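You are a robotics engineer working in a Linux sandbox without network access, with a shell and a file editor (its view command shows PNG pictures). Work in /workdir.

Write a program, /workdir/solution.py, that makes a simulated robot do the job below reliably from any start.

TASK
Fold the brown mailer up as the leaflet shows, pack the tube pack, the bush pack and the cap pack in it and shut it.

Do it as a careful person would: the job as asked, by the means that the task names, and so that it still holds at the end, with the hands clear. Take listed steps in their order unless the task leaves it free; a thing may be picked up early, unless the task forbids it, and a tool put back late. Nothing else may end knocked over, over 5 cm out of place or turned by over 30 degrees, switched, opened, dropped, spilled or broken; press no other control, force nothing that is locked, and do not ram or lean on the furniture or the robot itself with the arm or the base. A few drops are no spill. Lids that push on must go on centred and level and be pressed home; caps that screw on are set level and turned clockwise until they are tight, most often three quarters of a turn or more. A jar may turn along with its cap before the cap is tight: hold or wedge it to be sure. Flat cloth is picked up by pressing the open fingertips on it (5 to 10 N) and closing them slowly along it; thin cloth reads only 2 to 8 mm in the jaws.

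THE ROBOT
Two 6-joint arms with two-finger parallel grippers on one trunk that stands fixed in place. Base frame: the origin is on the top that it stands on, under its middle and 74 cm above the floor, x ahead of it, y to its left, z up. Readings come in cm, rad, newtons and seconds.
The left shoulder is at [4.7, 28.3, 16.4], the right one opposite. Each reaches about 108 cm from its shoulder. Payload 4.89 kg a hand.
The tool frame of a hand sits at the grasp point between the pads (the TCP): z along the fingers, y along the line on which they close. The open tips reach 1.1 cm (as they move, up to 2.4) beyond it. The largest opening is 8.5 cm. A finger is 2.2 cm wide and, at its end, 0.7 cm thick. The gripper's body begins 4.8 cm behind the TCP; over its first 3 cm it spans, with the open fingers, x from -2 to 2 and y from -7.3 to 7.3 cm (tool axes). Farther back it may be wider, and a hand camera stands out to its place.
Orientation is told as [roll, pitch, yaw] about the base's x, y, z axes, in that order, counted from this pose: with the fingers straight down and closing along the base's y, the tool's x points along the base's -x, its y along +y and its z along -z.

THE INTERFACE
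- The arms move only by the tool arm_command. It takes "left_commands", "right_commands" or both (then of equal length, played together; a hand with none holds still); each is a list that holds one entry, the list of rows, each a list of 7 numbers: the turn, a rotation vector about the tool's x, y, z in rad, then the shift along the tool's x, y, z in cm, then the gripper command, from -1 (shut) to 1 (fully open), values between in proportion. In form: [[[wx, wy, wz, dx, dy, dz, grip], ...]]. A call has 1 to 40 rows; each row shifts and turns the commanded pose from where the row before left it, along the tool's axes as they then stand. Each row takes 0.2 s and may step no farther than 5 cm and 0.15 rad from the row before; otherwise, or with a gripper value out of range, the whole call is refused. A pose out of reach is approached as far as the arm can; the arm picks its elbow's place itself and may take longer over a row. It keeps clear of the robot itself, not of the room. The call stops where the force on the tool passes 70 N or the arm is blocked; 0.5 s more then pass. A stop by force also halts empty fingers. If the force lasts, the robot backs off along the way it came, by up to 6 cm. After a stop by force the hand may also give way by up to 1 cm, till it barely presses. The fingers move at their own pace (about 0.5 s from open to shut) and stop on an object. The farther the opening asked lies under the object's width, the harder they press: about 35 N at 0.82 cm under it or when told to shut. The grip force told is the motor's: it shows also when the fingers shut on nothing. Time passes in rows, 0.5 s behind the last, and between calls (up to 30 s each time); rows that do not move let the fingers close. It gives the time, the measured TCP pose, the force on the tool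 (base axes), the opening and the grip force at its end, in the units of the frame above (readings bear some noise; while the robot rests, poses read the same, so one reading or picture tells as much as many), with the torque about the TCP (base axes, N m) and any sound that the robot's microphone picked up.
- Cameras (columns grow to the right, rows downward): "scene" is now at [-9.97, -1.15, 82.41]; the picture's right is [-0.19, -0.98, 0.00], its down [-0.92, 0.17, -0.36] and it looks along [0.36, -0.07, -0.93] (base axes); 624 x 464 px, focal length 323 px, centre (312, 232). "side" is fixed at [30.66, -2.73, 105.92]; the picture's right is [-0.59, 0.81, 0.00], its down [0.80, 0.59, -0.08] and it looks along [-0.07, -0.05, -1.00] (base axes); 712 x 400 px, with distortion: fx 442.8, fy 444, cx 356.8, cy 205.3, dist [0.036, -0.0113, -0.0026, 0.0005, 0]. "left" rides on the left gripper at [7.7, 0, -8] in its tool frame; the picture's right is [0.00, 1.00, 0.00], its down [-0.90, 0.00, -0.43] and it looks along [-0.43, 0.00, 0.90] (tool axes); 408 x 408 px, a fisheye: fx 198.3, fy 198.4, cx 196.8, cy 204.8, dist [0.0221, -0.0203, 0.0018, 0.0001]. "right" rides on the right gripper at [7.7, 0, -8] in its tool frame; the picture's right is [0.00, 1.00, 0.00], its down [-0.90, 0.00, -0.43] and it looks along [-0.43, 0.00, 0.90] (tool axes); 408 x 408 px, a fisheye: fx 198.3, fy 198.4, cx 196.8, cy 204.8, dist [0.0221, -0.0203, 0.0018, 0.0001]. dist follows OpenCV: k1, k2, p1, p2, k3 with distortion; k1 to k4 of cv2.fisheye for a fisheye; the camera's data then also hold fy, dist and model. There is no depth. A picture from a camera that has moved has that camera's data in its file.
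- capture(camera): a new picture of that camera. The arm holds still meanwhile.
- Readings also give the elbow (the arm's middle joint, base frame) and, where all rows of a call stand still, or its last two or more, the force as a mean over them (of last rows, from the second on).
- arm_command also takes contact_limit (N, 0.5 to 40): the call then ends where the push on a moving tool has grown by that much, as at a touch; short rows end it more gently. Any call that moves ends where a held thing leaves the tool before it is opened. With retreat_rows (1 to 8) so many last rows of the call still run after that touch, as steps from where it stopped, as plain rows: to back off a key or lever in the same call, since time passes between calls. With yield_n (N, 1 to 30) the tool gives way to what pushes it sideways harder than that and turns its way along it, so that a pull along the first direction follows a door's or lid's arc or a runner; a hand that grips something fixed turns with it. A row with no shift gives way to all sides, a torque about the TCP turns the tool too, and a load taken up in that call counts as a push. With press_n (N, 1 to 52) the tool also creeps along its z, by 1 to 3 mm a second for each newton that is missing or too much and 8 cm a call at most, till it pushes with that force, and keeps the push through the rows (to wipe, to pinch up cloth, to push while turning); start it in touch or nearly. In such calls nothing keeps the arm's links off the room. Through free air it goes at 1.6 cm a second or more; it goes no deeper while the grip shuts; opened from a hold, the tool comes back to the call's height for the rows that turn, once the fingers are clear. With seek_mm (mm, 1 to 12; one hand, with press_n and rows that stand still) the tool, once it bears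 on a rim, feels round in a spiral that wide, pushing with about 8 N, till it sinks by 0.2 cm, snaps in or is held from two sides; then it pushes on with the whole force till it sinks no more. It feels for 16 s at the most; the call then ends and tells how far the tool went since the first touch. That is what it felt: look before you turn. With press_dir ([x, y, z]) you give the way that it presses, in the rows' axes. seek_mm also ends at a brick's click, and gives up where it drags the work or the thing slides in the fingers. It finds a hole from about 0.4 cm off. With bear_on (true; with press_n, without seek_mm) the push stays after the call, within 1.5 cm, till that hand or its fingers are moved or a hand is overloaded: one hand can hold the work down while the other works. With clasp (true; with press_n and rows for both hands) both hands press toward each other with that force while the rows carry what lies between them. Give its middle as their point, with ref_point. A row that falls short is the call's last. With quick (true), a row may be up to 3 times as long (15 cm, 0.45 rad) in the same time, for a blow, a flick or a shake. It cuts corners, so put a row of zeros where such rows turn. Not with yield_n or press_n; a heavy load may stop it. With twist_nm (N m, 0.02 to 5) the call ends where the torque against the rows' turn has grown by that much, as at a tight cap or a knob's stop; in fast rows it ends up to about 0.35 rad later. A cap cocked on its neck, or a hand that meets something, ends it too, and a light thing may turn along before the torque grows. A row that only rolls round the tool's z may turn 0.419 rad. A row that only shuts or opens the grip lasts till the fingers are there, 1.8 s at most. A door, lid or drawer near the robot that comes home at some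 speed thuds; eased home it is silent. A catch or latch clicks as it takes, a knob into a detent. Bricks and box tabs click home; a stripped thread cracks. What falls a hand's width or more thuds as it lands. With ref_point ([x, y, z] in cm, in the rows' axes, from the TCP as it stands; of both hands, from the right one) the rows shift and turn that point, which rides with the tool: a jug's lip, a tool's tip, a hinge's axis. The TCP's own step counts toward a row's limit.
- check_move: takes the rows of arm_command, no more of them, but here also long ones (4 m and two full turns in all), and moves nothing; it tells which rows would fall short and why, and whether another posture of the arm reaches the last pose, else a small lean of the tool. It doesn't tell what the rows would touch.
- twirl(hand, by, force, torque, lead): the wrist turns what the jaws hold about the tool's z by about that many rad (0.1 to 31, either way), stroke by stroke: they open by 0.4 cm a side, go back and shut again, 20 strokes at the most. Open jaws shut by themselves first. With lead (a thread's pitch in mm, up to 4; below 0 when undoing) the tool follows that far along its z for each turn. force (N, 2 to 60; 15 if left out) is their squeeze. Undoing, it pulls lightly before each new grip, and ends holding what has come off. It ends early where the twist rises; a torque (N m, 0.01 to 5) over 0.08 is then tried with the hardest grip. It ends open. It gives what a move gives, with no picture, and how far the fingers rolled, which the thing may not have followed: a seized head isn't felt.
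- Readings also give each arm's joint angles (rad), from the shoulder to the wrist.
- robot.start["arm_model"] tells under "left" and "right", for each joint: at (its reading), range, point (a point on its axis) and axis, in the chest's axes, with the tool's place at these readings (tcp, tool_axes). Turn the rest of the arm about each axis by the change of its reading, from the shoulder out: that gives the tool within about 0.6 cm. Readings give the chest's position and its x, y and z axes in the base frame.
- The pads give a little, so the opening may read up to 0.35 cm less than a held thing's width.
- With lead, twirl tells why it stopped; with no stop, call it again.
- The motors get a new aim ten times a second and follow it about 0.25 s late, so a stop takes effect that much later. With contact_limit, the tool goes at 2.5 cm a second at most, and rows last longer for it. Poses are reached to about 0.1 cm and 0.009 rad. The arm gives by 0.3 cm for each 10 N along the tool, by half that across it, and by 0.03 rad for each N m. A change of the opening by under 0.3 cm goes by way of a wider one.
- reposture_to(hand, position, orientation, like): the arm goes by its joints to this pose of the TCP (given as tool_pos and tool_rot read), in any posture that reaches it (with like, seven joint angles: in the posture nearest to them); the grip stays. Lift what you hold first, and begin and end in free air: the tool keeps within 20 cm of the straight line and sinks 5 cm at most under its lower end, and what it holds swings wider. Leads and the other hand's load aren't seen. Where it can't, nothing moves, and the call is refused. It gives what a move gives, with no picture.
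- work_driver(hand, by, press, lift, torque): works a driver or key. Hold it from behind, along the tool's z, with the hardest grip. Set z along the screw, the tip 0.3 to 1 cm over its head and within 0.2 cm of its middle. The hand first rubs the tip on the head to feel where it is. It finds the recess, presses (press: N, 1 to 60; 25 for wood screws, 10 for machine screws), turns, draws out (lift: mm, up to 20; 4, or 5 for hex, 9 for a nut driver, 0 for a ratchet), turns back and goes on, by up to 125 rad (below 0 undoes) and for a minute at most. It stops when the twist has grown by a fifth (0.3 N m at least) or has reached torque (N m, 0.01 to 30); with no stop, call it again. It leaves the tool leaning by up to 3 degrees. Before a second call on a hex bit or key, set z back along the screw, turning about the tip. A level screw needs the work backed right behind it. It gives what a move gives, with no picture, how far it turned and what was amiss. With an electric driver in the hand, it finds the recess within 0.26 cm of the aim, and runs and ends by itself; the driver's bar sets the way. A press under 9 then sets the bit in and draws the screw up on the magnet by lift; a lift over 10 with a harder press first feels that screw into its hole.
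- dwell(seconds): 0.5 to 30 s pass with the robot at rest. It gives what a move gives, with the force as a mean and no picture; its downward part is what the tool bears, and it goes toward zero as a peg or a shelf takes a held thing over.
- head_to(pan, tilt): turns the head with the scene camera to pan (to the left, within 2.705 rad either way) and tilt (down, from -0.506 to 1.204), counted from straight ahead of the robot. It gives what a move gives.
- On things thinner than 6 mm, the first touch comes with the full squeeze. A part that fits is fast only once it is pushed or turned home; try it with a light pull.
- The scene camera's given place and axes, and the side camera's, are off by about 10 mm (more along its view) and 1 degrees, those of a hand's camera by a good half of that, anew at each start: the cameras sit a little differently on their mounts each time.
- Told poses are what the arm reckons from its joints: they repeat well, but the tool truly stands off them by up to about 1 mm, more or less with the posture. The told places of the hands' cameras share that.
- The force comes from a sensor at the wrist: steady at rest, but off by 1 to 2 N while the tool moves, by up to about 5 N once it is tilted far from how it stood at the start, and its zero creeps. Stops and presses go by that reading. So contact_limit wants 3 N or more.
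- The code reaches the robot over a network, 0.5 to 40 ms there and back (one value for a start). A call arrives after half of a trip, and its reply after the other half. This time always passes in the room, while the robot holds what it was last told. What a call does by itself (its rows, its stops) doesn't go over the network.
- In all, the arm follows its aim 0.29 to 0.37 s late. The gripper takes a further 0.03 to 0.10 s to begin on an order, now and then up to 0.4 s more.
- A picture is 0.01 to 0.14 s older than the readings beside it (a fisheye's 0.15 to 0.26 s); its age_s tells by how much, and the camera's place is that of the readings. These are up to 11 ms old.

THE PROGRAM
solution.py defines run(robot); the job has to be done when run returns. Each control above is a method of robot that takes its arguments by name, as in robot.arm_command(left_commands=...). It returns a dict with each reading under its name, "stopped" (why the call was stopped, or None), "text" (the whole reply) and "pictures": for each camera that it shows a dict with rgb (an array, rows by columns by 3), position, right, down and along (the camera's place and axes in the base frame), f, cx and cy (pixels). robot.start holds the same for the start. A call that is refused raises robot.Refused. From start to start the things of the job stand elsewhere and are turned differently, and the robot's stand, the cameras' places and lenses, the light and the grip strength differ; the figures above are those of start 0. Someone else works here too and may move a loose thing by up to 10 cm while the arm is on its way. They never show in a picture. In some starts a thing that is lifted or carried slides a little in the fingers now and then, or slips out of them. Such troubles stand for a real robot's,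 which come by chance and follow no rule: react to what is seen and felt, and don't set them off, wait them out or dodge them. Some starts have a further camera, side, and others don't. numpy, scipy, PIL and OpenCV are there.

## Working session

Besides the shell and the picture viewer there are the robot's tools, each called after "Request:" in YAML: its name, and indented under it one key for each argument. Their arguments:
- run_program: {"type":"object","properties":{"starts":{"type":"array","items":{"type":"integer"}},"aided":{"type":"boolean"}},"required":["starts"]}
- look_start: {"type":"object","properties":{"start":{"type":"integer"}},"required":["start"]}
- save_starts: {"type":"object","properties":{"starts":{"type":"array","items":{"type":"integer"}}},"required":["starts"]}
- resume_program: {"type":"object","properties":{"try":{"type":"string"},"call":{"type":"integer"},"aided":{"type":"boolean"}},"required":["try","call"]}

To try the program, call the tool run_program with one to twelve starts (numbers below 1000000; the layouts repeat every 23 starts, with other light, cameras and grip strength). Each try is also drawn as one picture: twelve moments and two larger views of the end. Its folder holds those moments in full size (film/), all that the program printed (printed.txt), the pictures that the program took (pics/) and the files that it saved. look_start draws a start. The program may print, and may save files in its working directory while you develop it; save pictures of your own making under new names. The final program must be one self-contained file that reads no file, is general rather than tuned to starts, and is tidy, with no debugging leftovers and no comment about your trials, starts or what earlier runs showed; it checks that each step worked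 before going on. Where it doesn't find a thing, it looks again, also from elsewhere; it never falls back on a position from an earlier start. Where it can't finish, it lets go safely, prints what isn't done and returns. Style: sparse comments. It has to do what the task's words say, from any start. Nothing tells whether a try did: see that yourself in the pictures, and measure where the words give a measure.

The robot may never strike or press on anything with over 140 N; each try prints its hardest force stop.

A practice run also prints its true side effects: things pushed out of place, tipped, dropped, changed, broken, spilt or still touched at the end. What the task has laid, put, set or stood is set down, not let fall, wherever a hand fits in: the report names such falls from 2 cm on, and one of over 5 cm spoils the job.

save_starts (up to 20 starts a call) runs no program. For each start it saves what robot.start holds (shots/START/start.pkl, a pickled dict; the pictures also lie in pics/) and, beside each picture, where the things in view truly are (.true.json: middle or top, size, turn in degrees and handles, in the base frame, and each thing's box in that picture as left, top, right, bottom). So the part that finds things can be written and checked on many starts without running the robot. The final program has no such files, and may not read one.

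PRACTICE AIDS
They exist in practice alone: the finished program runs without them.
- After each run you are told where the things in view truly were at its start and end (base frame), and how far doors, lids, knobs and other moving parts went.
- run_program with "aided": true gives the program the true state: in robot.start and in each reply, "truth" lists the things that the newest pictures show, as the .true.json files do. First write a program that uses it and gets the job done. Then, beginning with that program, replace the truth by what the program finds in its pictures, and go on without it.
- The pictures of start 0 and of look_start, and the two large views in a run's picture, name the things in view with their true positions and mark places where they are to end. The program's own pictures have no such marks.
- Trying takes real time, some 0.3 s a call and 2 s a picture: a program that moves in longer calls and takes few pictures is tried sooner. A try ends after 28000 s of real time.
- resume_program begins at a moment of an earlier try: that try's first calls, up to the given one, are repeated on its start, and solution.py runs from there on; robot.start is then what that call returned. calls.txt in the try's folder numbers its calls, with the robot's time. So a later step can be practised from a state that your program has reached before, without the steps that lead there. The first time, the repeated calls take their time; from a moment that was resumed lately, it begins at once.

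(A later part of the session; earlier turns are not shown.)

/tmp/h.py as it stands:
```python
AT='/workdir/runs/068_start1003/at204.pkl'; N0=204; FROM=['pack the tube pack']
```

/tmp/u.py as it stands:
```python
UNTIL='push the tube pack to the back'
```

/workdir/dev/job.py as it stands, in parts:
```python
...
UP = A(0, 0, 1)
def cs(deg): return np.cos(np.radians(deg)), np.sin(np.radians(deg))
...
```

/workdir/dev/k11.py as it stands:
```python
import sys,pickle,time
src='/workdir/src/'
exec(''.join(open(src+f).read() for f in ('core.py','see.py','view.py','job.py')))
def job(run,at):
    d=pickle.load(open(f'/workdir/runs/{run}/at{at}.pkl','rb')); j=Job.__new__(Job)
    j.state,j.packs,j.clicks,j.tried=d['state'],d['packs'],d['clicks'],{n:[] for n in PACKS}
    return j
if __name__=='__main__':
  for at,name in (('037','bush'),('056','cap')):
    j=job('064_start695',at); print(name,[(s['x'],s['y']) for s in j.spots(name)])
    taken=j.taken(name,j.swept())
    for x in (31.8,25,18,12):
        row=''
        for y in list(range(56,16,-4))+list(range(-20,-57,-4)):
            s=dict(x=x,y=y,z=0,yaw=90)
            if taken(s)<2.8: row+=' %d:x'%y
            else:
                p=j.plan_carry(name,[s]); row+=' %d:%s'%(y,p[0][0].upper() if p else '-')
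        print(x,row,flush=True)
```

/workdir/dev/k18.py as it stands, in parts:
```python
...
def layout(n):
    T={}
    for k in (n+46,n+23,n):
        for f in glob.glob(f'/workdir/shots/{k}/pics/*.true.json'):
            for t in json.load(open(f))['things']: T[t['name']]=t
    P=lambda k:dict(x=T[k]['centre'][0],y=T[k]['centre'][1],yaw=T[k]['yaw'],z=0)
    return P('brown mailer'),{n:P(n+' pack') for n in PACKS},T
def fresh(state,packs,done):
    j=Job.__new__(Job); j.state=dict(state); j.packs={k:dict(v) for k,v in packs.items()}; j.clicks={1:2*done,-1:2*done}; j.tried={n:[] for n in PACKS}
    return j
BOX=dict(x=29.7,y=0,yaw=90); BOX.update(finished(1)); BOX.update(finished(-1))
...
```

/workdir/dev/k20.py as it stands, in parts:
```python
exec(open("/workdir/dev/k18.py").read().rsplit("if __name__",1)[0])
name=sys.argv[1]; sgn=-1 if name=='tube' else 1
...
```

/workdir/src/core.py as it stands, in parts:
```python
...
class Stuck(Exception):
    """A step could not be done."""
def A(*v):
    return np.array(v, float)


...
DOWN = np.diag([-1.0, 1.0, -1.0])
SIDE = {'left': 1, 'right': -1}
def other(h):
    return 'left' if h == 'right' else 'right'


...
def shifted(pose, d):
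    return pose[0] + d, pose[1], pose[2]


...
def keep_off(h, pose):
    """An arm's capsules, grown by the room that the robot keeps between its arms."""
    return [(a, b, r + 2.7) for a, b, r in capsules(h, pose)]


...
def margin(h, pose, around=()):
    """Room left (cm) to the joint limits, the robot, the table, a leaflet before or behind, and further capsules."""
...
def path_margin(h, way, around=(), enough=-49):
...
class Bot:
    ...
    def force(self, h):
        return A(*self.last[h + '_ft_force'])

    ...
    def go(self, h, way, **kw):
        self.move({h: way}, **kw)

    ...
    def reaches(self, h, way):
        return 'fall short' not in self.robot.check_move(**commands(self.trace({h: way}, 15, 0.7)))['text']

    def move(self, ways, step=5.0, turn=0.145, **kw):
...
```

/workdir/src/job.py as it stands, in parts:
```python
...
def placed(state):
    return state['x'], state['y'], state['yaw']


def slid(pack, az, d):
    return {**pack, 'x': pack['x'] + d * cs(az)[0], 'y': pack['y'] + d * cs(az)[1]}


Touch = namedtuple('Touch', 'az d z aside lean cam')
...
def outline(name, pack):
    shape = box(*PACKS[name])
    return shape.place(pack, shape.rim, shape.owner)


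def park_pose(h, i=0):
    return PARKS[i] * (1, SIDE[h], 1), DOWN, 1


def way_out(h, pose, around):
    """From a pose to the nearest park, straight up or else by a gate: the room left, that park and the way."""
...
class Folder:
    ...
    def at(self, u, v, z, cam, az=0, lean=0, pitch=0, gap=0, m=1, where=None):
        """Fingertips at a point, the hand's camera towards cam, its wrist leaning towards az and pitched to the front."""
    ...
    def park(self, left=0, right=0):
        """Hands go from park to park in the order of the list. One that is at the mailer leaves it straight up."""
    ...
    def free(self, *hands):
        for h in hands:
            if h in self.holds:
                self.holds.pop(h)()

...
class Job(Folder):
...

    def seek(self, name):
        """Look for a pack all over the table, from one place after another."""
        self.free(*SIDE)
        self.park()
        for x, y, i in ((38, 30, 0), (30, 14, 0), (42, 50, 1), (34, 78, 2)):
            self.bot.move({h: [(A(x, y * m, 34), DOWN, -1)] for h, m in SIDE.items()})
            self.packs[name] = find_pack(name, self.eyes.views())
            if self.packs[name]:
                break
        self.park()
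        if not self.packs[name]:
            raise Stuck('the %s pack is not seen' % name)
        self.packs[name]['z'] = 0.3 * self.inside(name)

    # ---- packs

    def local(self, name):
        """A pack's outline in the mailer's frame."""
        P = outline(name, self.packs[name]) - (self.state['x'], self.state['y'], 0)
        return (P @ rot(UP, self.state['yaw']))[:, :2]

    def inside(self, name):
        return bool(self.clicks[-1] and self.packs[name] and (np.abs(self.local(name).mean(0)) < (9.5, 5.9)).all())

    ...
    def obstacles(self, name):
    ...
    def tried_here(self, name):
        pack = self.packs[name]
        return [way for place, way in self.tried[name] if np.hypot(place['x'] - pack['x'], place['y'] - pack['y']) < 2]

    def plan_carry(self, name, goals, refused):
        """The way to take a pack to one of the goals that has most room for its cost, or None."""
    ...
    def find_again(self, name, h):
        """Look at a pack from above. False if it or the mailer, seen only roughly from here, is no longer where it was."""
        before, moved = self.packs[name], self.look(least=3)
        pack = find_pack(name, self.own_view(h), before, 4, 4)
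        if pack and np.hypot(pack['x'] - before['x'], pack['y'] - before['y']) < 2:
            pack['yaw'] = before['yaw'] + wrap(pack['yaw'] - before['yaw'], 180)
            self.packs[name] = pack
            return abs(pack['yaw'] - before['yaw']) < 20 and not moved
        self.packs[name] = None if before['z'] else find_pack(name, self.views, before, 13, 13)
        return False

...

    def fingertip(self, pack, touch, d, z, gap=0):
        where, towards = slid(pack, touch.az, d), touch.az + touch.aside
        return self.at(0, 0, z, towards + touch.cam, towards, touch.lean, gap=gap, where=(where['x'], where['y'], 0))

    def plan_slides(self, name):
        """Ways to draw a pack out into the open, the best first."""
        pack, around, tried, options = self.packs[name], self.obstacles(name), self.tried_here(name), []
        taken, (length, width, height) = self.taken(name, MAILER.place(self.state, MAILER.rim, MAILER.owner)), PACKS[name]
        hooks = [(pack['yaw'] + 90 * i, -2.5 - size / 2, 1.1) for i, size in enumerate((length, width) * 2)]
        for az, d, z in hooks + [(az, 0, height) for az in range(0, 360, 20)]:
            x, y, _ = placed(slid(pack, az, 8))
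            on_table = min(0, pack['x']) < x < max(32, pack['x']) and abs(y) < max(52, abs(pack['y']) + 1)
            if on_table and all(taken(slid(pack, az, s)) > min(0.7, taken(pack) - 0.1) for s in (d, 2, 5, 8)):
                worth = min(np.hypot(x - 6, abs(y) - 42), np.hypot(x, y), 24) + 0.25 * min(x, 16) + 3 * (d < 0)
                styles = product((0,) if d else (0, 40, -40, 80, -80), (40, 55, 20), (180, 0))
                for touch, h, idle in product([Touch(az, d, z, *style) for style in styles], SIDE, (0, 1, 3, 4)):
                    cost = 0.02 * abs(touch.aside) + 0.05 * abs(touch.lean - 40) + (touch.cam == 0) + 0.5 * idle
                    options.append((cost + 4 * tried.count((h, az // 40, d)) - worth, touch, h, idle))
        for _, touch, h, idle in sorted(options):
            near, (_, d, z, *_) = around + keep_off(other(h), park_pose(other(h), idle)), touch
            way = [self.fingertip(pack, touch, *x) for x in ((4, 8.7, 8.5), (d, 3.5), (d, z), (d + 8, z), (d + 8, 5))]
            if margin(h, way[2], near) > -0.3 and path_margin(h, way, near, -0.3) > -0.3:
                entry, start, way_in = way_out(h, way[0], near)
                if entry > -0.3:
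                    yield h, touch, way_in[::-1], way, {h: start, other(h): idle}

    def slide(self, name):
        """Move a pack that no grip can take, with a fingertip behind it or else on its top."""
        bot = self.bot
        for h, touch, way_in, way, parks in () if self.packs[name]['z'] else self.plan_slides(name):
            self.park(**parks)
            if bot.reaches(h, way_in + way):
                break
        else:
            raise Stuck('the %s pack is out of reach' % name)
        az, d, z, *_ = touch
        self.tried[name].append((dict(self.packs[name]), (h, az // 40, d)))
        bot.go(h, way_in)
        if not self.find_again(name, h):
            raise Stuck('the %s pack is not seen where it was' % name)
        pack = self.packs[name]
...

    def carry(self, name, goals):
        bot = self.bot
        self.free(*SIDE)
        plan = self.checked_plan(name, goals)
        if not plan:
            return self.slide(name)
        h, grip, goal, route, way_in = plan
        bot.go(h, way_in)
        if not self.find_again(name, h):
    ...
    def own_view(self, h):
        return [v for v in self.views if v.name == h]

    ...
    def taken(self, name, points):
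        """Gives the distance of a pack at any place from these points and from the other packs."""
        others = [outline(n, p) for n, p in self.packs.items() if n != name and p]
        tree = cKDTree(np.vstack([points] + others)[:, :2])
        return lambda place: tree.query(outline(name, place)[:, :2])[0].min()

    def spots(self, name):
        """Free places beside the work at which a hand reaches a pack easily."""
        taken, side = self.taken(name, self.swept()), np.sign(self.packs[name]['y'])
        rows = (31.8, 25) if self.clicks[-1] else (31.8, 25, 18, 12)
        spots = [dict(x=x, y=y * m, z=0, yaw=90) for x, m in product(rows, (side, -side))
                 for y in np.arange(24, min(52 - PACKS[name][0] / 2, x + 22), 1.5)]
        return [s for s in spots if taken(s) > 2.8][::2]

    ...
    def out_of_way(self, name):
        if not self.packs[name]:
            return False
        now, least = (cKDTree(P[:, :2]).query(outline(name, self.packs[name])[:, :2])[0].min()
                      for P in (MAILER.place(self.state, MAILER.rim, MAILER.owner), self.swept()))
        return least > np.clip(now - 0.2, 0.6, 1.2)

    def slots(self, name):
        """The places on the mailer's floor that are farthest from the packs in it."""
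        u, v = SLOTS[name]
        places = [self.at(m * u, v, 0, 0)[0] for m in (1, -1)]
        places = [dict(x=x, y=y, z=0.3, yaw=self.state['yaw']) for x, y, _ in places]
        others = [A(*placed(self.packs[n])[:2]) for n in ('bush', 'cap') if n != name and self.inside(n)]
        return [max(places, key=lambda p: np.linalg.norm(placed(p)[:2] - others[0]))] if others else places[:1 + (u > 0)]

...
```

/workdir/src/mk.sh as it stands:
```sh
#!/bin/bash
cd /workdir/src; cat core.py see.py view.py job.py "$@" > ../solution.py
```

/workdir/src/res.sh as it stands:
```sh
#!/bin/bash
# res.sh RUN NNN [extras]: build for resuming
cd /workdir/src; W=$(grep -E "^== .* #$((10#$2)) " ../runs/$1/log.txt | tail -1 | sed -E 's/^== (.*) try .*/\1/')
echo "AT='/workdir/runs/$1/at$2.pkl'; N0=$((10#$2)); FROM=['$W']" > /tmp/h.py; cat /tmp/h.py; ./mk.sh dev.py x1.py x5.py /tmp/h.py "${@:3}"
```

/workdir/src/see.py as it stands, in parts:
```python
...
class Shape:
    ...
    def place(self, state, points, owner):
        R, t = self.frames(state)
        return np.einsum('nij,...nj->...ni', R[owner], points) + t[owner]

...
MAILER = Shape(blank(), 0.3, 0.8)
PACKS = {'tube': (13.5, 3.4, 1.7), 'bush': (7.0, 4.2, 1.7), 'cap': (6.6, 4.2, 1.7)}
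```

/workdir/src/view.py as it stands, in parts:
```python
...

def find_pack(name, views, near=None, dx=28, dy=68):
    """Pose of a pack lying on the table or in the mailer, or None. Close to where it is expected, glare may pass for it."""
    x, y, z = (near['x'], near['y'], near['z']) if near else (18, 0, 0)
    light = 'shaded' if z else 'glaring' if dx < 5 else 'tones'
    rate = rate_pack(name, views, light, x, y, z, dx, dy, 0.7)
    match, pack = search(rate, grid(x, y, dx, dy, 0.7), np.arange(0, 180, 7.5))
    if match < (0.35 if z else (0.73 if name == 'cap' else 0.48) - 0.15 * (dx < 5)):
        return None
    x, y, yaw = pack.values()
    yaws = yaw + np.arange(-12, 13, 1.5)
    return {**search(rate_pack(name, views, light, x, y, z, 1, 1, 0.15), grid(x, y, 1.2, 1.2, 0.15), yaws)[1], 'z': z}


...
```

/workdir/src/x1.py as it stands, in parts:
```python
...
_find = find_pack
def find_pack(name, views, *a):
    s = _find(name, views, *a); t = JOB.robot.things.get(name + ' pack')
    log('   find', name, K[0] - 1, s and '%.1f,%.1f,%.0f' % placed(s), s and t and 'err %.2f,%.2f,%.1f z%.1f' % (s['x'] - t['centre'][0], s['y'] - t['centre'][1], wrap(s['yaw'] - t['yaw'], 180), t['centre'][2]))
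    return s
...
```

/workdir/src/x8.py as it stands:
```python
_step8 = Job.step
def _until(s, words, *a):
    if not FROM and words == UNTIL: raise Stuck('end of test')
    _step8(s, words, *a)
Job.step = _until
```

```bash
cd /workdir; python3 - <<'E'
p='src/job.py'; s=open(p).read()
a=s.index("    def seek(self, name):"); b=s.index("    # ---- packs")
s=s[:a]+'''    def seek(self, name):
        """Look for a pack all over the table, from one place after another. At last a faint match is followed up too."""
        self.free(*SIDE)
        self.park()
        views = []
        for x, y in ((38, 30), (30, 14), (42, 50), (34, 78)):
            self.bot.move({h: [(A(x, y * m, 34), DOWN, -1)] for h, m in SIDE.items()})
            views += self.eyes.views()
            if pack := find_pack(name, views[-3:]) or find_pack(name, views):
                break
        self.packs[name] = pack or find_pack(name, views, dx=22, slack=0.05 * self.retry + 0.05)
        self.park()
        if not self.packs[name]:
            raise Stuck('the %s pack is not seen' % name)
        self.packs[name]['z'] = 0.3 * self.inside(name)

'''+s[b:]
s=s.replace("pack = find_pack(name, self.own_view(h), before, 4, 4)","pack = find_pack(name, self.own_view(h), before, 4, 4, 0.15 + 0.03 * self.retry)")
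open(p,'w').write(s)
p='src/view.py'; s=open(p).read()
s=s.replace("def find_pack(name, views, near=None, dx=28, dy=68):","def find_pack(name, views, near=None, dx=28, dy=68, slack=0):")
s=s.replace("(0.73 if name == 'cap' else 0.48) - 0.15 * (dx < 5)):","(0.73 if name == 'cap' else 0.48) - slack):")
open(p,'w').write(s)
p='src/x1.py'; s=open(p).read()
s=s.replace("def find_pack(name, views, *a):\n    s = _find(name, views, *a);","def find_pack(name, views, *a, **k):\n    s = _find(name, views, *a, **k);")
open(p,'w').write(s)
E
grep -n "find_pack(" src/*.py | cut -c1-170; cd src; cat x5.py; echo "UNTIL='lift a flap'" > /tmp/u.py; ./res.sh 080_start1032 079 x8.py /tmp/u.py
```

```text
src/fake.py:42:def find_pack(name,views,*a): return dict(JOB.packs[name])
src/job.py:642:                self.packs = {name: find_pack(name, self.views) for name in PACKS}
src/job.py:655:            if pack := find_pack(name, views[-3:]) or find_pack(name, views):
src/job.py:657:        self.packs[name] = pack or find_pack(name, views, dx=22, slack=0.05 * self.retry + 0.05)
src/job.py:748:        pack = find_pack(name, self.own_view(h), before, 4, 4, 0.15 + 0.03 * self.retry)
src/job.py:753:        self.packs[name] = None if before['z'] else find_pack(name, self.views, before, 13, 13)
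src/job.py:936:            self.packs[name] = find_pack(name, self.own_view(h), {**self.state, 'z': 0.3}, 4.9, 7.7)
src/view.py:225:def find_pack(name, views, near=None, dx=28, dy=68, slack=0):
src/x1.py:24:def find_pack(name, views, *a, **k):
src/x3.py:1:def find_pack(name, views, near=None, reach=12):
def restore(robot, path):
    global JOB
    d = pickle.load(open(path, 'rb')); robot.things = truth(robot.start); robot.seen = {}; JOB = j = Job(robot)
    j.state, j.packs, j.clicks, j.ground, j.bot.cmd = d['state'], d['packs'], d['clicks'], d['ground'], d['cmd']
    j.eyes.mounts, j.eyes.greys = d['mounts'], d['greys']; j.survey = lambda: None
    for h in d['holds']: j.holds[h] = (lambda h=h: j.withdraw(h))
    for m in (1, -1):
        if j.clicks[m]: j.state.update(finished(m))
    j.out_of_way = lambda name: True; robot.n = N0
    return j
def main(robot):
    j = restore(robot, AT)
    try: j.run(); log('DONE t=%.0f' % j.bot.last['clock'])
    except Stuck: log('FAILED', j.todo); j.back_off()
_step5 = Job.step
def _skipstep(s, words, *a):
    if FROM and words != FROM[0]: return
    FROM.clear(); _step5(s, words, *a)
Job.step = _skipstep
AT='/workdir/runs/080_start1032/at079.pkl'; N0=79; FROM=['move the cap pack aside']
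```

```bash
cd /workdir/src; sed -i "s/    j.out_of_way = lambda name: True; robot.n = N0/    robot.n = N0/" x5.py; sed -i 's/def find_pack(name,views,\*a): return/def find_pack(name,views,*a,**k): return/' fake.py; ./res.sh 080_start1032 079 x8.py /tmp/u.py; python3 -c "import ast;ast.parse(open('/workdir/solution.py').read())"
```

```text
AT='/workdir/runs/080_start1032/at079.pkl'; N0=79; FROM=['move the cap pack aside']
```

Request:
resume_program:
  try: "080_start1032"
  call: 79
  aided: true

```text
start 1032: the program ran to its end; ended at 129 s after 17 calls; force stops 0; side effects: none; picture: runs/081_start1032/film.png
truly, at the start (base frame, cm): brown mailer middle [14.5, 8.3, 0.2], turned -81.0 degrees; tube pack middle [27.1, 36.3, 0.9], turned 84.0 degrees; brown mailer inside top [14.9, 8.4, 0.3], turned -81.0 degrees; bush pack middle [29.8, -13.9, 0.9], turned 74.0 degrees; cap pack middle [14.6, -28.3, 0.9], turned 18.0 degrees; leaflet middle [57.0, 14.0, 13.3], turned -94.0 degrees; supply carton middle [63.5, -41.0, 5.0], turned -94.0 degrees; brown mailer tuck flap middle [41.0, 12.7, 0.2], turned to -0.0 degrees (shut 90.0, open 0.0); brown mailer left lid wing middle [30.6, 22.8, 0.2], turned to 0.0 degrees (shut 90.0, open 0.0); brown mailer lid middle [32.4, 11.3, 0.2], turned to -0.0 degrees (shut 90.0, open 0.0); bench bin middle [63.5, 61.0, 3.0], turned -87.0 degrees; brown mailer right lid wing middle [34.4, -0.1, 0.2], turned to 0.0 degrees (shut 90.0, open 0.0)
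truly, at the end (base frame, cm): brown mailer middle [14.5, 8.3, 0.2], turned -81.0 degrees; tube pack middle [27.1, 36.3, 0.9], turned 84.0 degrees; brown mailer inside top [14.9, 8.4, 0.3], turned -81.0 degrees; bush pack middle [31.7, -34.4, 0.9], turned 90.0 degrees; cap pack middle [9.6, -34.5, 0.9], turned 1.0 degrees; brown mailer left lid wing middle [30.6, 22.8, 0.2], turned to 0.0 degrees (shut 90.0, open 0.0); leaflet middle [57.0, 14.0, 13.3], turned -94.0 degrees; brown mailer tuck flap middle [41.0, 12.7, 0.2], turned to -0.0 degrees (shut 90.0, open 0.0); brown mailer left back ear middle [21.4, 22.3, 0.2], turned to 0.0 degrees (shut 90.0, open 0.0); brown mailer lid middle [32.4, 11.3, 0.2], turned to -0.0 degrees (shut 90.0, open 0.0); supply carton middle [63.5, -41.0, 5.0], turned -94.0 degrees; brown mailer back wall middle [23.6, 9.8, 0.2], turned to -0.0 degrees (shut 90.0, open 0.0); brown mailer left wall top middle [11.7, 25.3, 0.2], turned to 0.0 degrees (shut 90.0, open 0.0); brown mailer left inner wall middle [11.1, 28.8, 0.2], turned to 0.0 degrees (shut 90.0, open 0.0); brown mailer right inner wall middle [17.9, -12.1, 0.2], turned to 0.0 degrees (shut 90.0, open 0.0); brown mailer left outer wall middle [12.3, 21.7, 0.2], turned to -0.0 degrees (shut 90.0, open 0.0)
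truly, parts that move: brown mailer tuck flap turns from 90 (shut) to 0 (open) degrees: -0 at the start, -0 to -0 on the way, -0 at the end; brown mailer left lid wing turns from 90 (shut) to 0 (open) degrees: 0 at the start, 0 to 0 on the way, 0 at the end; brown mailer lid turns from 90 (shut) to 0 (open) degrees: -0 at the start, -0 to -0 on the way, -0 at the end; brown mailer right lid wing turns from 90 (shut) to 0 (open) degrees: 0 at the start, 0 to 0 on the way, 0 at the end; brown mailer back wall turns from 90 (shut) to 0 (open) degrees: -0 at the start, -0 to -0 on the way, -0 at the end; brown mailer left back ear turns from 90 (shut) to 0 (open) degrees: 0 at the start, 0 to 0 on the way, 0 at the end; brown mailer right inner wall turns from 90 (shut) to 0 (open) degrees: 0 at the start, 0 to 0 on the way, 0 at the end; brown mailer right back ear turns from 90 (shut) to 0 (open) degrees: 0 at the start, 0 to 0 on the way, 0 at the end
```

```bash
cd /workdir; F='^#[0-9]+ [a-z_]+\+[0-9]+( [lr]( op[0-9.]+)?)+ *$'; grep -v -E "$F" runs/081_start1032/log.txt | cut -c1-220 | head -40
```

```text
== move the cap pack aside try 0 #79 t=112
#80 park+7 l r @14.5,8.3,-81   
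   find cap 0 None None
   find cap 0 None None
   find cap 1 None None
   find cap 1 9.6,-34.2,2 err -0.00,0.25,0.5 z0.9
#95 look 2 q0.93 err 0.17,0.08,0.2   
   STUCK end of test
FAILED move the cap pack aside
real 24
```

```bash
cd /workdir/src; ./res.sh 080_start1032 079
```

```text
AT='/workdir/runs/080_start1032/at079.pkl'; N0=79; FROM=['move the cap pack aside']
```

Request:
resume_program:
  try: "080_start1032"
  call: 79
  aided: true

```text
start 1032: the program ran to its end; ended at 711 s after 338 calls; force stops 0; side effects: none; picture: runs/082_start1032/film.png
truly, at the start (base frame, cm): brown mailer middle [14.5, 8.3, 0.2], turned -81.0 degrees; tube pack middle [27.1, 36.3, 0.9], turned 84.0 degrees; brown mailer inside top [14.9, 8.4, 0.3], turned -81.0 degrees; bush pack middle [29.8, -13.9, 0.9], turned 74.0 degrees; cap pack middle [14.6, -28.3, 0.9], turned 18.0 degrees; leaflet middle [57.0, 14.0, 13.3], turned -94.0 degrees; supply carton middle [63.5, -41.0, 5.0], turned -94.0 degrees; brown mailer tuck flap middle [41.0, 12.7, 0.2], turned to -0.0 degrees (shut 90.0, open 0.0); brown mailer left lid wing middle [30.6, 22.8, 0.2], turned to 0.0 degrees (shut 90.0, open 0.0); brown mailer lid middle [32.4, 11.3, 0.2], turned to -0.0 degrees (shut 90.0, open 0.0); bench bin middle [63.5, 61.0, 3.0], turned -87.0 degrees; brown mailer right lid wing middle [34.4, -0.1, 0.2], turned to 0.0 degrees (shut 90.0, open 0.0)
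truly, at the end (base frame, cm): brown mailer middle [29.5, 0.1, 0.2], turned 89.0 degrees; tube pack middle [25.4, 0.0, 1.2], turned -90.0 degrees; brown mailer inside top [29.1, 0.1, 0.3], turned 89.0 degrees; bush pack middle [30.3, 4.3, 1.2], turned 90.0 degrees; cap pack middle [9.6, -34.5, 0.9], turned 1.0 degrees; brown mailer right lid wing middle [22.5, 11.8, 12.4], turned to 0.7 degrees (shut 90.0, open 0.0); brown mailer left lid wing middle [22.2, -11.5, 12.4], turned to 0.2 degrees (shut 90.0, open 0.0); brown mailer right wall top middle [29.6, 10.1, 6.7], turned to 83.0 degrees (shut 90.0, open 0.0); brown mailer left wall top middle [29.4, -10.0, 6.7], turned to 88.2 degrees (shut 90.0, open 0.0); leaflet middle [57.0, 14.0, 13.3], turned -94.0 degrees; brown mailer right front ear middle [33.2, 10.0, 3.5], turned to 89.5 degrees (shut 90.0, open 0.0); brown mailer left front ear middle [33.0, -10.0, 3.5], turned to 89.5 degrees (shut 90.0, open 0.0); brown mailer right outer wall middle [29.6, 10.4, 3.4], turned to 89.6 degrees (shut 90.0, open 0.0); brown mailer left outer wall middle [29.4, -10.3, 3.4], turned to 89.5 degrees (shut 90.0, open 0.0); brown mailer right inner wall middle [29.6, 9.7, 3.5], turned to 96.3 degrees (shut 90.0, open 0.0); brown mailer left inner wall middle [29.4, -9.6, 3.5], turned to 91.1 degrees (shut 90.0, open 0.0)
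truly, parts that move: brown mailer tuck flap turns from 90 (shut) to 0 (open) degrees: -0 at the start, -0 to 7.4 on the way, 1 at the end; brown mailer left lid wing turns from 90 (shut) to 0 (open) degrees: 0 at the start, 0 to 0.3 on the way, 0.2 at the end; brown mailer lid turns from 90 (shut) to 0 (open) degrees: -0 at the start, -0.3 to 6.6 on the way, -0 at the end; brown mailer right lid wing turns from 90 (shut) to 0 (open) degrees: 0 at the start, 0 to 0.9 on the way, 0.7 at the end; brown mailer left back ear turns from 90 (shut) to 0 (open) degrees: 0 at the start, -0.4 to 127.4 on the way, 89.5 at the end; brown mailer back wall turns from 90 (shut) to 0 (open) degrees: -0 at the start, -0.1 to 137.3 on the way, 84.3 at the end; brown mailer left wall top turns from 90 (shut) to 0 (open) degrees: 0 at the start, -0.3 to 89.7 on the way, 88.2 at the end; brown mailer right inner wall turns from 90 (shut) to 0 (open) degrees: 0 at the start, 0 to 144.3 on the way, 96.3 at the end
```

```bash
cd /workdir; F='^#[0-9]+ [a-z_]+\+[0-9]+( [lr]( op[0-9.]+)?)+ *$'; grep -v -E "$F" runs/082_start1032/log.txt | cut -c1-200 | sed -n '/pack the cap/,$p' | head -60
```

```text
== pack the cap pack try 0 #380 t=644
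   plan cap 9,-34,-2 None 0.3s
   STUCK the cap pack is out of reach
#386 look 36 q0.88 err 0.07,0.04,0.2   
== pack the cap pack try 1 #386 t=656
   plan cap 9,-34,-2 None 0.3s
   STUCK the cap pack is out of reach
#391 look 37 q0.88 err 0.08,0.05,0.2   
== pack the cap pack try 2 #391 t=664
   plan cap 9,-34,-2 None 0.3s
   STUCK the cap pack is out of reach
#396 look 38 q0.88 err 0.08,0.05,0.2   
== pack the cap pack try 3 #396 t=672
   plan cap 9,-34,-2 None 0.3s
   STUCK the cap pack is out of reach
#401 look 39 q0.88 err 0.08,0.05,0.2   
== pack the cap pack try 4 #401 t=680
   plan cap 9,-34,-2 None 0.3s
   STUCK the cap pack is out of reach
#406 look 40 q0.88 err 0.07,0.05,0.2   
== pack the cap pack try 4 #406 t=688
   plan cap 9,-34,-2 None 0.3s
   STUCK the cap pack is out of reach
#411 look 41 q0.88 err 0.08,0.05,0.2   
== pack the cap pack try 4 #411 t=696
   plan cap 9,-34,-2 None 0.3s
   STUCK the cap pack is out of reach
#416 look 42 q0.88 err 0.07,0.05,0.2   
== pack the cap pack try 4 #416 t=704
   plan cap 9,-34,-2 None 0.3s
   STUCK the cap pack is out of reach
   STUCK the cap pack is out of reach
FAILED pack the cap pack
real 1177
```

```bash
cd /workdir; cat dev/k18.py; ls runs/082_start1032/at*.pkl | tail -9; cat > dev/k25.py <<'E'
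exec(open('/workdir/dev/k11.py').read().rsplit("if __name__",1)[0])
j=job('082_start1032','380'); name='cap'; print(j.packs[name]); around=j.obstacles(name)
for du,dv in ((0,0),(2.1,0),(2.1,1),(0,1),(-2.1,1)):
    p={**j.packs[name]}; p['x']+=du; p['y']+=dv; best=[]
    for az,lean,cam,h,idle in product(range(-40,181,20),(20,40,55),(0,180),SIDE,(0,1,3,4)):
        t=Touch(az,0,1.7,0,lean,cam); near=keep_off(other(h),park_pose(other(h),idle))+around
        best.append((round(margin(h,j.fingertip(p,t,0,1.7),near),2),az,lean,cam,h,idle))
    print(du,dv,sorted(best)[::-1][:6])
E
python3 dev/k25.py
```

```text
exec(open('/workdir/dev/k11.py').read().split("if __name__")[0])
import json,glob
def layout(n):
    T={}
    for k in (n+46,n+23,n):
        for f in glob.glob(f'/workdir/shots/{k}/pics/*.true.json'):
            for t in json.load(open(f))['things']: T[t['name']]=t
    P=lambda k:dict(x=T[k]['centre'][0],y=T[k]['centre'][1],yaw=T[k]['yaw'],z=0)
    return P('brown mailer'),{n:P(n+' pack') for n in PACKS},T
def fresh(state,packs,done):
    j=Job.__new__(Job); j.state=dict(state); j.packs={k:dict(v) for k,v in packs.items()}; j.clicks={1:2*done,-1:2*done}; j.tried={n:[] for n in PACKS}
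    return j
BOX=dict(x=29.7,y=0,yaw=90); BOX.update(finished(1)); BOX.update(finished(-1))
def solve(j,name,goals):
    out=''
    for i in range(5):
        p=j.plan_carry(name,goals(),[])
        if p:
            out+=' carry(%s%s)'%(p[0][0],'B' if p[2]['z'] else 'S'); return True,out
        s=next(j.plan_slides(name),None)
        if not s: return False,out
        t=s[1]; j.packs[name]=slid(j.packs[name],t.az,7.5); out+=' slide(%s az%d d%d a%d l%d c%d)'%(s[0][0],t.az%360,t.d,t.aside,t.lean,t.cam)
    return False,out
if __name__=='__main__':
    rng=np.random.default_rng(int(sys.argv[1])); N=int(sys.argv[2]); k=0
    while k<N:
        n=int(rng.integers(23)); state,packs,T=layout(n); name=list(PACKS)[rng.integers(3)]
        j=fresh(state,packs,0); early=not j.out_of_way(name)
        if not early: j=fresh(BOX,{m:(packs[m] if list(PACKS).index(m)>=list(PACKS).index(name) else dict(x=26,y=0,yaw=90,z=0.3)) for m in PACKS},1)
        p=slid(packs[name],rng.uniform(0,360),rng.uniform(5,10)); p['yaw']+=rng.uniform(-20,20)
        O=outline(name,p); body=MAILER.place(j.state,np.vstack([MAILER.rim,MAILER.fill[:,:3]]),np.r_[MAILER.owner,MAILER.fill[:,3].astype(int)])
        if j.taken(name,body)(p)<0.8 or np.hypot(O[:,0]-6,abs(O[:,1])-42).min()<7 or np.hypot(O[:,0],O[:,1]).min()<5.5 or p['x']>42: continue
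        r=np.hypot(p['x']-6,abs(p['y'])-42)
        if r>18 and p['x']>8 and rng.random()>0.15: continue
        j.packs[name]=p; k+=1; t=time.time()
        if early and j.out_of_way(name): j=fresh(BOX,{m:(j.packs[m] if m==name else dict(x=26,y=0,yaw=90,z=0.3)) for m in PACKS},1); early=False
        ok,out=solve(j,name,(lambda:j.spots(name)) if early else (lambda:j.slots(name)+j.spots(name)))
        print('OK ' if ok else 'BAD',n,name,'early' if early else 'late','%.0f,%.0f,%.0f r%.0f'%(*placed(p),r),out,'%.0fs'%(time.time()-t),flush=True)
runs/082_start1032/at358.pkl
runs/082_start1032/at380.pkl
runs/082_start1032/at386.pkl
runs/082_start1032/at391.pkl
runs/082_start1032/at396.pkl
runs/082_start1032/at401.pkl
runs/082_start1032/at406.pkl
runs/082_start1032/at411.pkl
runs/082_start1032/at416.pkl
{'x': np.float64(9.44999999999998), 'y': np.float64(-34.399999999999864), 'yaw': np.float64(-1.5), 'z': 0.0}
0 0 [(np.float64(-0.73), 80, 55, 180, 'right', 4), (np.float64(-0.73), 80, 55, 180, 'right', 3), (np.float64(-0.73), 80, 55, 180, 'right', 1), (np.float64(-0.73), 80, 55, 180, 'right', 0), (np.float64(-0.73), 80, 55, 0, 'right', 4), (np.float64(-0.73), 80, 55, 0, 'right', 3)]
2.1 0 [(np.float64(0.26), 40, 55, 180, 'right', 4), (np.float64(0.26), 40, 55, 180, 'right', 3), (np.float64(0.26), 40, 55, 180, 'right', 1), (np.float64(0.26), 40, 55, 180, 'right', 0), (np.float64(0.15), 80, 55, 180, 'right', 4), (np.float64(0.15), 80, 55, 180, 'right', 3)]
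2.1 1 [(np.float64(1.0), 40, 55, 180, 'right', 4), (np.float64(1.0), 40, 55, 180, 'right', 3), (np.float64(1.0), 40, 55, 180, 'right', 1), (np.float64(1.0), 40, 55, 180, 'right', 0), (np.float64(0.83), 60, 40, 0, 'right', 4), (np.float64(0.83), 60, 40, 0, 'right', 3)]
0 1 [(np.float64(0.14), 80, 55, 180, 'right', 4), (np.float64(0.14), 80, 55, 180, 'right', 3), (np.float64(0.14), 80, 55, 180, 'right', 1), (np.float64(0.14), 80, 55, 180, 'right', 0), (np.float64(-0.04), 40, 55, 180, 'right', 4), (np.float64(-0.04), 40, 55, 180, 'right', 3)]
-2.1 1 [(np.float64(-0.31), 80, 55, 180, 'right', 4), (np.float64(-0.31), 80, 55, 180, 'right', 3), (np.float64(-0.31), 80, 55, 180, 'right', 1), (np.float64(-0.31), 80, 55, 180, 'right', 0), (np.float64(-0.31), 80, 55, 0, 'right', 4), (np.float64(-0.31), 80, 55, 0, 'right', 3)]
```

```bash
cd /workdir; python3 - <<'E'
p='src/job.py'; s=open(p).read()
a=s.index("    def fingertip(self"); b=s.index("    def carry(self")
s=s[:a]+'''    def fingertip(self, pack, touch, d, z, gap=0):
        """The lower edge of the leaning fingertips at a distance from the pack's middle."""
        towards = touch.az + touch.aside
        where = slid(slid(pack, touch.az, d), towards, -0.7)
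        return self.at(0, 0, z, towards + touch.cam, towards, touch.lean, gap=gap, where=(where['x'], where['y'], 0))

    def plan_slides(self, name):
        """Ways to draw a pack out into the open, the best first."""
        pack, around, tried, options = self.packs[name], self.obstacles(name), self.tried_here(name), []
        taken, (*sizes, height) = self.taken(name, MAILER.place(self.state, MAILER.rim, MAILER.owner)), PACKS[name]
        hooks = [(90 * i, -1.8 - size / 2, 1.1) for i, size in enumerate(sizes * 2)]
        presses = [(a, 1 / np.abs(cs(a) / (A(*sizes) / 2 - 1.2)).max(), height) for a in np.arange(0, 360, 22.5)]
        for a, d, z in hooks + presses:
            az = pack['yaw'] + a
            x, y, _ = placed(slid(pack, az, 8))
            on_table = min(0, pack['x']) < x < max(32, pack['x']) and abs(y) < max(52, abs(pack['y']) + 1)
            if on_table and all(taken(slid(pack, az, s)) > min(0.7, taken(pack) - 0.1) for s in (min(d, 0), 2, 5, 8)):
                worth = min(np.hypot(x - 6, abs(y) - 42), np.hypot(x, y), 24) + 0.25 * min(x, 16) + 3 * (d < 0)
                styles = product((0,) if d < 0 else (0, 40, -40, 80, -80), (40, 55, 20), (180, 0))
                for touch, h, idle in product([Touch(az, d, z, *style) for style in styles], SIDE, (0, 1, 3, 4)):
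                    cost = 0.02 * abs(touch.aside) + 0.05 * abs(touch.lean - 40) + (touch.cam == 0) + 0.5 * idle
                    options.append((cost + 4 * tried.count((h, az // 40, z)) - worth, touch, h, idle))
        least = -0.3 - 0.2 * self.retry
        for _, touch, h, idle in sorted(options):
            near, (_, d, z, *_) = around + keep_off(other(h), park_pose(other(h), idle)), touch
            way = [self.fingertip(pack, touch, *x) for x in ((4.7, 8.7, 8.5), (d, 3.5), (d, z), (d + 8, z), (d + 8, 5))]
            if margin(h, way[2], near) > least and path_margin(h, way, near, least) > least:
                entry, start, way_in = way_out(h, way[0], near)
                if entry > least:
                    yield h, touch, way_in[::-1], way, {h: start, other(h): idle}

    def slide(self, name):
        """Move a pack that no grip can take, with a fingertip behind it or else on its top."""
        bot = self.bot
        for h, touch, way_in, way, parks in () if self.packs[name]['z'] else self.plan_slides(name):
            self.park(**parks)
            if bot.reaches(h, way_in + way):
                break
        else:
            raise Stuck('the %s pack is out of reach' % name)
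        az, d, z, *_ = touch
        self.tried[name].append((dict(self.packs[name]), (h, az // 40, z)))
        bot.go(h, way_in)
        if not self.find_again(name, h):
            raise Stuck('the %s pack is not seen where it was' % name)
        pack = self.packs[name]
        tip = lambda *x: self.fingertip(pack, touch, *x)
        bot.go(h, [tip(d, 3.5)] + [tip(d, z + 1.5)] * 2, step=2)
        bot.go(h, [tip(d, z)], step=0.3, contact_limit=5)
        for _ in range(3 if d > 0 else 0):
            if bot.force(h)[2] < 7:
                bot.go(h, [shifted(bot.cmd[h], -0.25 * UP)] * 2)
        bot.go(h, [shifted(bot.cmd[h], 8 * A(*cs(az), 0))], step=0.5)
        bot.go(h, [tip(d + 7.5, 5), way_in[-1]], step=2)
        self.packs[name] = slid(pack, az, 7.5)
        self.find_again(name, h)
        self.park()

'''+s[b:]
open(p,'w').write(s)
E
cat > dev/k26.py <<'E'
exec(open("/workdir/dev/k18.py").read().rsplit("if __name__",1)[0])
def solve2(j,name,goals):
    out=''
    for i in range(8):
        j.retry=min(i,4)
        p=j.plan_carry(name,goals(),[])
        if p: return True,out+' carry(%s%s)'%(p[0][0],'B' if p[2]['z'] else 'S')
        s=next(j.plan_slides(name),None)
        if not s:
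            out+=' -'
            if i>=4: break
            continue
        t=s[1]; j.packs[name]=slid(j.packs[name],t.az,7.5); out+=' slide(%s az%d d%.1f a%d l%d c%d)'%(s[0][0],t.az%360,t.d,t.aside,t.lean,t.cam)
    return False,out
if __name__=='__main__':
    j=job('082_start1032','380'); t=time.time(); print(solve2(j,'cap',lambda:j.slots('cap')+j.spots('cap')),time.time()-t)
    rng=np.random.default_rng(int(sys.argv[1])); N=int(sys.argv[2]); k=0; tot=0
    while k<N:
        n=int(rng.integers(23)); state,packs,T=layout(n); name=list(PACKS)[rng.integers(3)]
        j=fresh(state,packs,0); early=not j.out_of_way(name)
        if not early: j=fresh(BOX,{m:(packs[m] if list(PACKS).index(m)>=list(PACKS).index(name) else dict(x=26,y=0,yaw=90,z=0.3)) for m in PACKS},1)
        p=slid(packs[name],rng.uniform(0,360),rng.uniform(5,10)); p['yaw']+=rng.uniform(-20,20)
        O=outline(name,p); body=MAILER.place(j.state,np.vstack([MAILER.rim,MAILER.fill[:,:3]]),np.r_[MAILER.owner,MAILER.fill[:,3].astype(int)])
        if j.taken(name,body)(p)<0.8 or np.hypot(O[:,0],O[:,1]).min()<5.5 or p['x']>42: continue
        tot+=1
        near=lambda p:np.hypot(*(outline(name,p)[:,:2]-(6,42*np.sign(p['y']))).T).min()
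        if near(p)>7.5: continue
        while near(p)<5.4 or np.hypot(p['x']-6,abs(p['y'])-42)<5: p=slid(p,np.degrees(np.arctan2(p['y']-42*np.sign(p['y']),p['x']-6)),0.2)
        r=np.hypot(p['x']-6,abs(p['y'])-42)
        j.packs[name]=p; k+=1; t=time.time()
        if early and j.out_of_way(name): j=fresh(BOX,{m:(j.packs[m] if m==name else dict(x=26,y=0,yaw=90,z=0.3)) for m in PACKS},1); early=False
        ok,out=solve2(j,name,(lambda:j.spots(name)) if early else (lambda:j.slots(name)+j.spots(name)))
        print('OK ' if ok else 'BAD',tot,n,name,'early' if early else 'late','%.0f,%.0f,%.0f r%.1f'%(*placed(p),r),out,'%.0fs'%(time.time()-t),flush=True)
E
(timeout 500 python3 dev/k26.py 1 20 > /tmp/a.txt 2>&1 & timeout 500 python3 dev/k26.py 2 20 > /tmp/b.txt 2>&1; wait); cat /tmp/a.txt /tmp/b.txt
```

```text
(True, ' - slide(r az21 d2.3 a40 l40 c0) carry(lS)') 6.726716041564941
OK  5 0 cap late 2,34,85 r9.4  slide(l az265 d2.1 a-40 l40 c180) carry(lS) 3s
OK  23 14 tube late 16,-43,-57 r9.8  carry(rS) 1s
BAD 25 1 cap late 3,35,136 r8.0  - - - - - 15s
OK  41 0 tube late 9,-34,129 r8.6  carry(rS) 1s
OK  77 18 tube late 20,40,169 r14.0  carry(rB) 1s
OK  96 8 cap late 8,34,163 r8.7  slide(l az320 d2.3 a0 l55 c180) carry(rS) 3s
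OK  107 8 cap late 10,33,136 r9.4  slide(l az338 d2.3 a0 l55 c180) carry(lS) 1s
OK  109 14 tube late 14,-40,-51 r8.0  - - - slide(r az309 d5.5 a40 l55 c180) carry(rS) 18s
OK  119 0 cap late 8,31,84 r10.9  carry(lS) 3s
OK  129 13 bush late 17,43,14 r11.0  carry(rS) 1s
OK  132 0 cap late 4,33,61 r9.1  slide(l az263 d2.3 a-40 l55 c180) carry(lS) 2s
OK  147 1 cap late 3,33,157 r9.4  carry(rS) 2s
OK  157 22 bush late 16,44,59 r10.2  slide(l az351 d1.0 a0 l40 c180) carry(lS) 1s
OK  167 5 tube late 17,-36,2 r12.8  carry(rS) 1s
OK  183 10 tube late 2,-31,112 r12.2  carry(rS) 7s
OK  196 21 tube late 18,-43,12 r12.5  carry(lS) 1s
OK  197 5 tube late 16,-32,26 r14.1  carry(rS) 1s
OK  212 1 cap late 5,34,154 r8.1  - - slide(l az311 d2.3 a-40 l55 c0) carry(rB) 9s
OK  213 8 cap late 12,36,137 r8.8  slide(l az316 d2.1 a0 l55 c180) carry(lS) 1s
OK  220 17 cap late 16,38,-170 r10.8  carry(rS) 1s
(True, ' - slide(r az21 d2.3 a40 l40 c0) carry(lS)') 6.813030004501343
OK  9 2 cap late 1,34,-79 r9.4  - - - slide(l az280 d2.1 a-40 l40 c180) carry(lS) 14s
OK  28 2 cap late 9,34,-76 r8.9  slide(l az306 d2.3 a-40 l40 c180) carry(lS) 1s
OK  34 8 cap late 14,38,152 r8.8  carry(rS) 1s
OK  41 21 tube late 19,-44,17 r13.3  carry(lB) 1s
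OK  46 19 cap late 10,35,11 r8.0  - - slide(l az348 d2.3 a-40 l55 c180) carry(rS) 11s
OK  58 0 tube late 12,-36,136 r8.6  - - - - slide(r az315 d5.5 a40 l55 c180) carry(rS) 24s
OK  74 0 cap late 9,32,52 r10.1  slide(l az299 d1.0 a-40 l40 c180) carry(lS) 1s
OK  76 6 tube late 17,-38,168 r11.7  carry(rS) 1s
OK  78 19 cap late 13,36,19 r8.7  slide(r az356 d2.3 a0 l55 c180) carry(lS) 2s
BAD 87 9 cap late 13,-38,105 r7.8  - - - - - 23s
OK  104 12 bush late 17,42,54 r11.0  carry(lS) 1s
OK  110 6 cap late 15,46,62 r10.2  slide(l az354 d1.0 a0 l40 c180) carry(rS) 1s
BAD 116 0 tube late 12,-39,126 r7.3  - - - - - 22s
OK  127 14 cap late 7,33,-46 r9.4  slide(l az291 d2.3 a-40 l40 c180) carry(rS) 1s
BAD 133 9 cap late 12,-38,117 r7.7  - - - - - 22s
OK  135 10 cap late -3,37,28 r10.3  carry(rS) 2s
OK  149 21 tube late 18,-41,7 r12.2  carry(rS) 1s
OK  181 0 cap late 9,32,60 r10.4  slide(l az307 d1.0 a-40 l40 c180) carry(lS) 1s
OK  203 8 cap late 9,33,158 r9.0  - slide(l az270 d1.0 a0 l55 c180) carry(lS) 7s
BAD 204 19 cap late 7,34,13 r7.7  - - - - - 21s
```

```bash
cd /workdir/src; head -3 ../runs/082_start1032/calls.txt | cut -c1-120; wc -l ../runs/082_start1032/calls.txt; sed -n '378,382p' ../runs/082_start1032/calls.txt | cut -c1-120; echo "UNTIL='fold the tuck flap'" > /tmp/u.py; ./res.sh 082_start1032 380 x8.py /tmp/u.py
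```

```text
1 1.1 s head_to
2 3.8 s arm_command
3 4.8 s dwell
417 ../runs/082_start1032/calls.txt
378 644.1 s capture
379 644.2 s capture
380 644.3 s capture
381 651.4 s arm_command
382 654.9 s arm_command
AT='/workdir/runs/082_start1032/at380.pkl'; N0=380; FROM=['pack the cap pack']
```

Request:
resume_program:
  try: "082_start1032"
  call: 380
  aided: true

```text
start 1032: the program ran to its end; ended at 687 s after 29 calls; force stops 0; side effects: none; picture: runs/083_start1032/film.png
truly, at the start (base frame, cm): brown mailer middle [14.5, 8.3, 0.2], turned -81.0 degrees; tube pack middle [27.1, 36.3, 0.9], turned 84.0 degrees; brown mailer inside top [14.9, 8.4, 0.3], turned -81.0 degrees; bush pack middle [29.8, -13.9, 0.9], turned 74.0 degrees; cap pack middle [14.6, -28.3, 0.9], turned 18.0 degrees; leaflet middle [57.0, 14.0, 13.3], turned -94.0 degrees; supply carton middle [63.5, -41.0, 5.0], turned -94.0 degrees; brown mailer tuck flap middle [41.0, 12.7, 0.2], turned to -0.0 degrees (shut 90.0, open 0.0); brown mailer left lid wing middle [30.6, 22.8, 0.2], turned to 0.0 degrees (shut 90.0, open 0.0); brown mailer lid middle [32.4, 11.3, 0.2], turned to -0.0 degrees (shut 90.0, open 0.0); bench bin middle [63.5, 61.0, 3.0], turned -87.0 degrees; brown mailer right lid wing middle [34.4, -0.1, 0.2], turned to 0.0 degrees (shut 90.0, open 0.0)
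truly, at the end (base frame, cm): brown mailer middle [29.5, 0.1, 0.2], turned 89.0 degrees; tube pack middle [25.4, 0.1, 1.2], turned -91.0 degrees; brown mailer inside top [29.1, 0.1, 0.3], turned 89.0 degrees; bush pack middle [30.3, 4.3, 1.2], turned 90.0 degrees; cap pack middle [9.8, -34.8, 0.9], turned 3.0 degrees; brown mailer right lid wing middle [22.5, 11.8, 12.4], turned to 0.7 degrees (shut 90.0, open 0.0); brown mailer left lid wing middle [22.2, -11.4, 12.4], turned to 0.2 degrees (shut 90.0, open 0.0); brown mailer right wall top middle [29.6, 10.1, 6.7], turned to 83.1 degrees (shut 90.0, open 0.0); brown mailer left wall top middle [29.3, -9.9, 6.7], turned to 88.3 degrees (shut 90.0, open 0.0); leaflet middle [57.0, 14.0, 13.3], turned -94.0 degrees; brown mailer right front ear middle [33.2, 10.1, 3.5], turned to 89.5 degrees (shut 90.0, open 0.0); brown mailer left front ear middle [32.9, -10.0, 3.5], turned to 89.6 degrees (shut 90.0, open 0.0); brown mailer right outer wall middle [29.6, 10.4, 3.4], turned to 89.6 degrees (shut 90.0, open 0.0); brown mailer left outer wall middle [29.3, -10.3, 3.4], turned to 89.5 degrees (shut 90.0, open 0.0); brown mailer right inner wall middle [29.6, 9.7, 3.5], turned to 96.2 degrees (shut 90.0, open 0.0); brown mailer left inner wall middle [29.3, -9.6, 3.5], turned to 91.1 degrees (shut 90.0, open 0.0)
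truly, parts that move: brown mailer tuck flap turns from 90 (shut) to 0 (open) degrees: -0 at the start, -0 to 7.4 on the way, 1 at the end; brown mailer left lid wing turns from 90 (shut) to 0 (open) degrees: 0 at the start, 0 to 0.3 on the way, 0.2 at the end; brown mailer lid turns from 90 (shut) to 0 (open) degrees: -0 at the start, -0.3 to 6.6 on the way, 0 at the end; brown mailer right lid wing turns from 90 (shut) to 0 (open) degrees: 0 at the start, 0 to 0.9 on the way, 0.7 at the end; brown mailer left back ear turns from 90 (shut) to 0 (open) degrees: 0 at the start, -0.4 to 127.4 on the way, 89.5 at the end; brown mailer back wall turns from 90 (shut) to 0 (open) degrees: -0 at the start, -0.1 to 137.3 on the way, 84.3 at the end; brown mailer left wall top turns from 90 (shut) to 0 (open) degrees: 0 at the start, -0.3 to 89.7 on the way, 88.3 at the end; brown mailer right inner wall turns from 90 (shut) to 0 (open) degrees: 0 at the start, 0 to 144.3 on the way, 96.2 at the end
```

```bash
cd /workdir; F='^#[0-9]+ [a-z_]+\+[0-9]+( [lr]( op[0-9.]+)?)+ *$'; grep -v -E "$F" runs/083_start1032/log.txt | cut -c1-200 | head -60
```

```text
== pack the cap pack try 0 #380 t=644
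   plan cap 9,-34,-2 None 0.3s
   STUCK the cap pack is out of reach
#381 withdraw+5 r @29.5,0.1,89 FR=84 FE+=90 BE+=90 O+=90 T+=83 I+=96 T-=88   
#382 park+7 l r FE-=90 O-=90 I-=91   
#386 look 0 q0.88 err 0.07,0.07,0.0   
== pack the cap pack try 1 #386 t=655
   plan cap 9,-34,-2 None 0.3s
   MARGIN slide+11 right 27 28 -1.0 [ 13.8 -32.7   9.5]
#389 slide+11 r F-2,1,-2 BE-=90   
#393 look 1 q0.86 err -0.03,0.10,-0.5   
   find cap 1 9.8,-34.5,3 err 0.20,0.00,2.0 z0.9
   MARGIN slide+16 right 0 6 -1.0 [ 13.8 -32.7   9.5]
#394 slide+16 r e0.8,0.8,0.7 F17,21,14 BA=84   
   MARGIN slide+17 right 0 6 -0.3 [ 12.3 -32.9   5. ]
   STOP stopped in row 5 (right hand): the force on the tool changed by as much as was asked (hand
#395 slide+17 r F-1,3,-6   
#396 slide+20 r e0.0,0.1,0.2 F-2,1,-3   
#397 slide+20 r e0.0,0.2,0.3 F-3,1,3   
#398 slide+20 r e0.1,0.2,0.6 F-5,1,13   
   MARGIN slide+22 right 6 7 -1.0 [ 13.8 -32.7   9.5]
#400 slide+22 r F-2,1,-2   
#404 look 2 q0.86 err -0.03,0.11,-0.5   
   find cap 2 None None
   find cap 2 10.1,-34.7,3 err 0.30,0.09,0.0 z0.9
   MARGIN park+7 right 0 27 -1.0 [ 13.8 -32.7   9.5]
#409 look 3 q0.88 err 0.07,0.07,0.1   
== pack the cap pack try 2 #409 t=686
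    while len(refused) < 8 and (plan := self.plan_carry(name, goals, refused)):
                                        ~~~~~~~~~~~~~~~^^^^^^^^^^^^^^^^^^^^^^
  File "solution.py", line 1745, in _devplan
    t = time.time(); p = _plan(s, name, *a); log('   plan', name, '%.0f,%.0f,%.0f' % placed(s.packs[name]), p and '%s c%d t%d a%d goal%s r%d %s gate%s' % (p[0], *p[1][1:4], np.round(placed(p[2]), 1).t
                         ~~~~~^^^^^^^^^^^^^
  File "solution.py", line 1313, in plan_carry
    cost = grip.cost + 0.1 * idle + tried.count((h, grip))
                                    ~~~~~~~~~~~^^^^^^^^^^^
ValueError: The truth value of an array with more than one element is ambiguous. Use a.any() or a.all()

real 52
```

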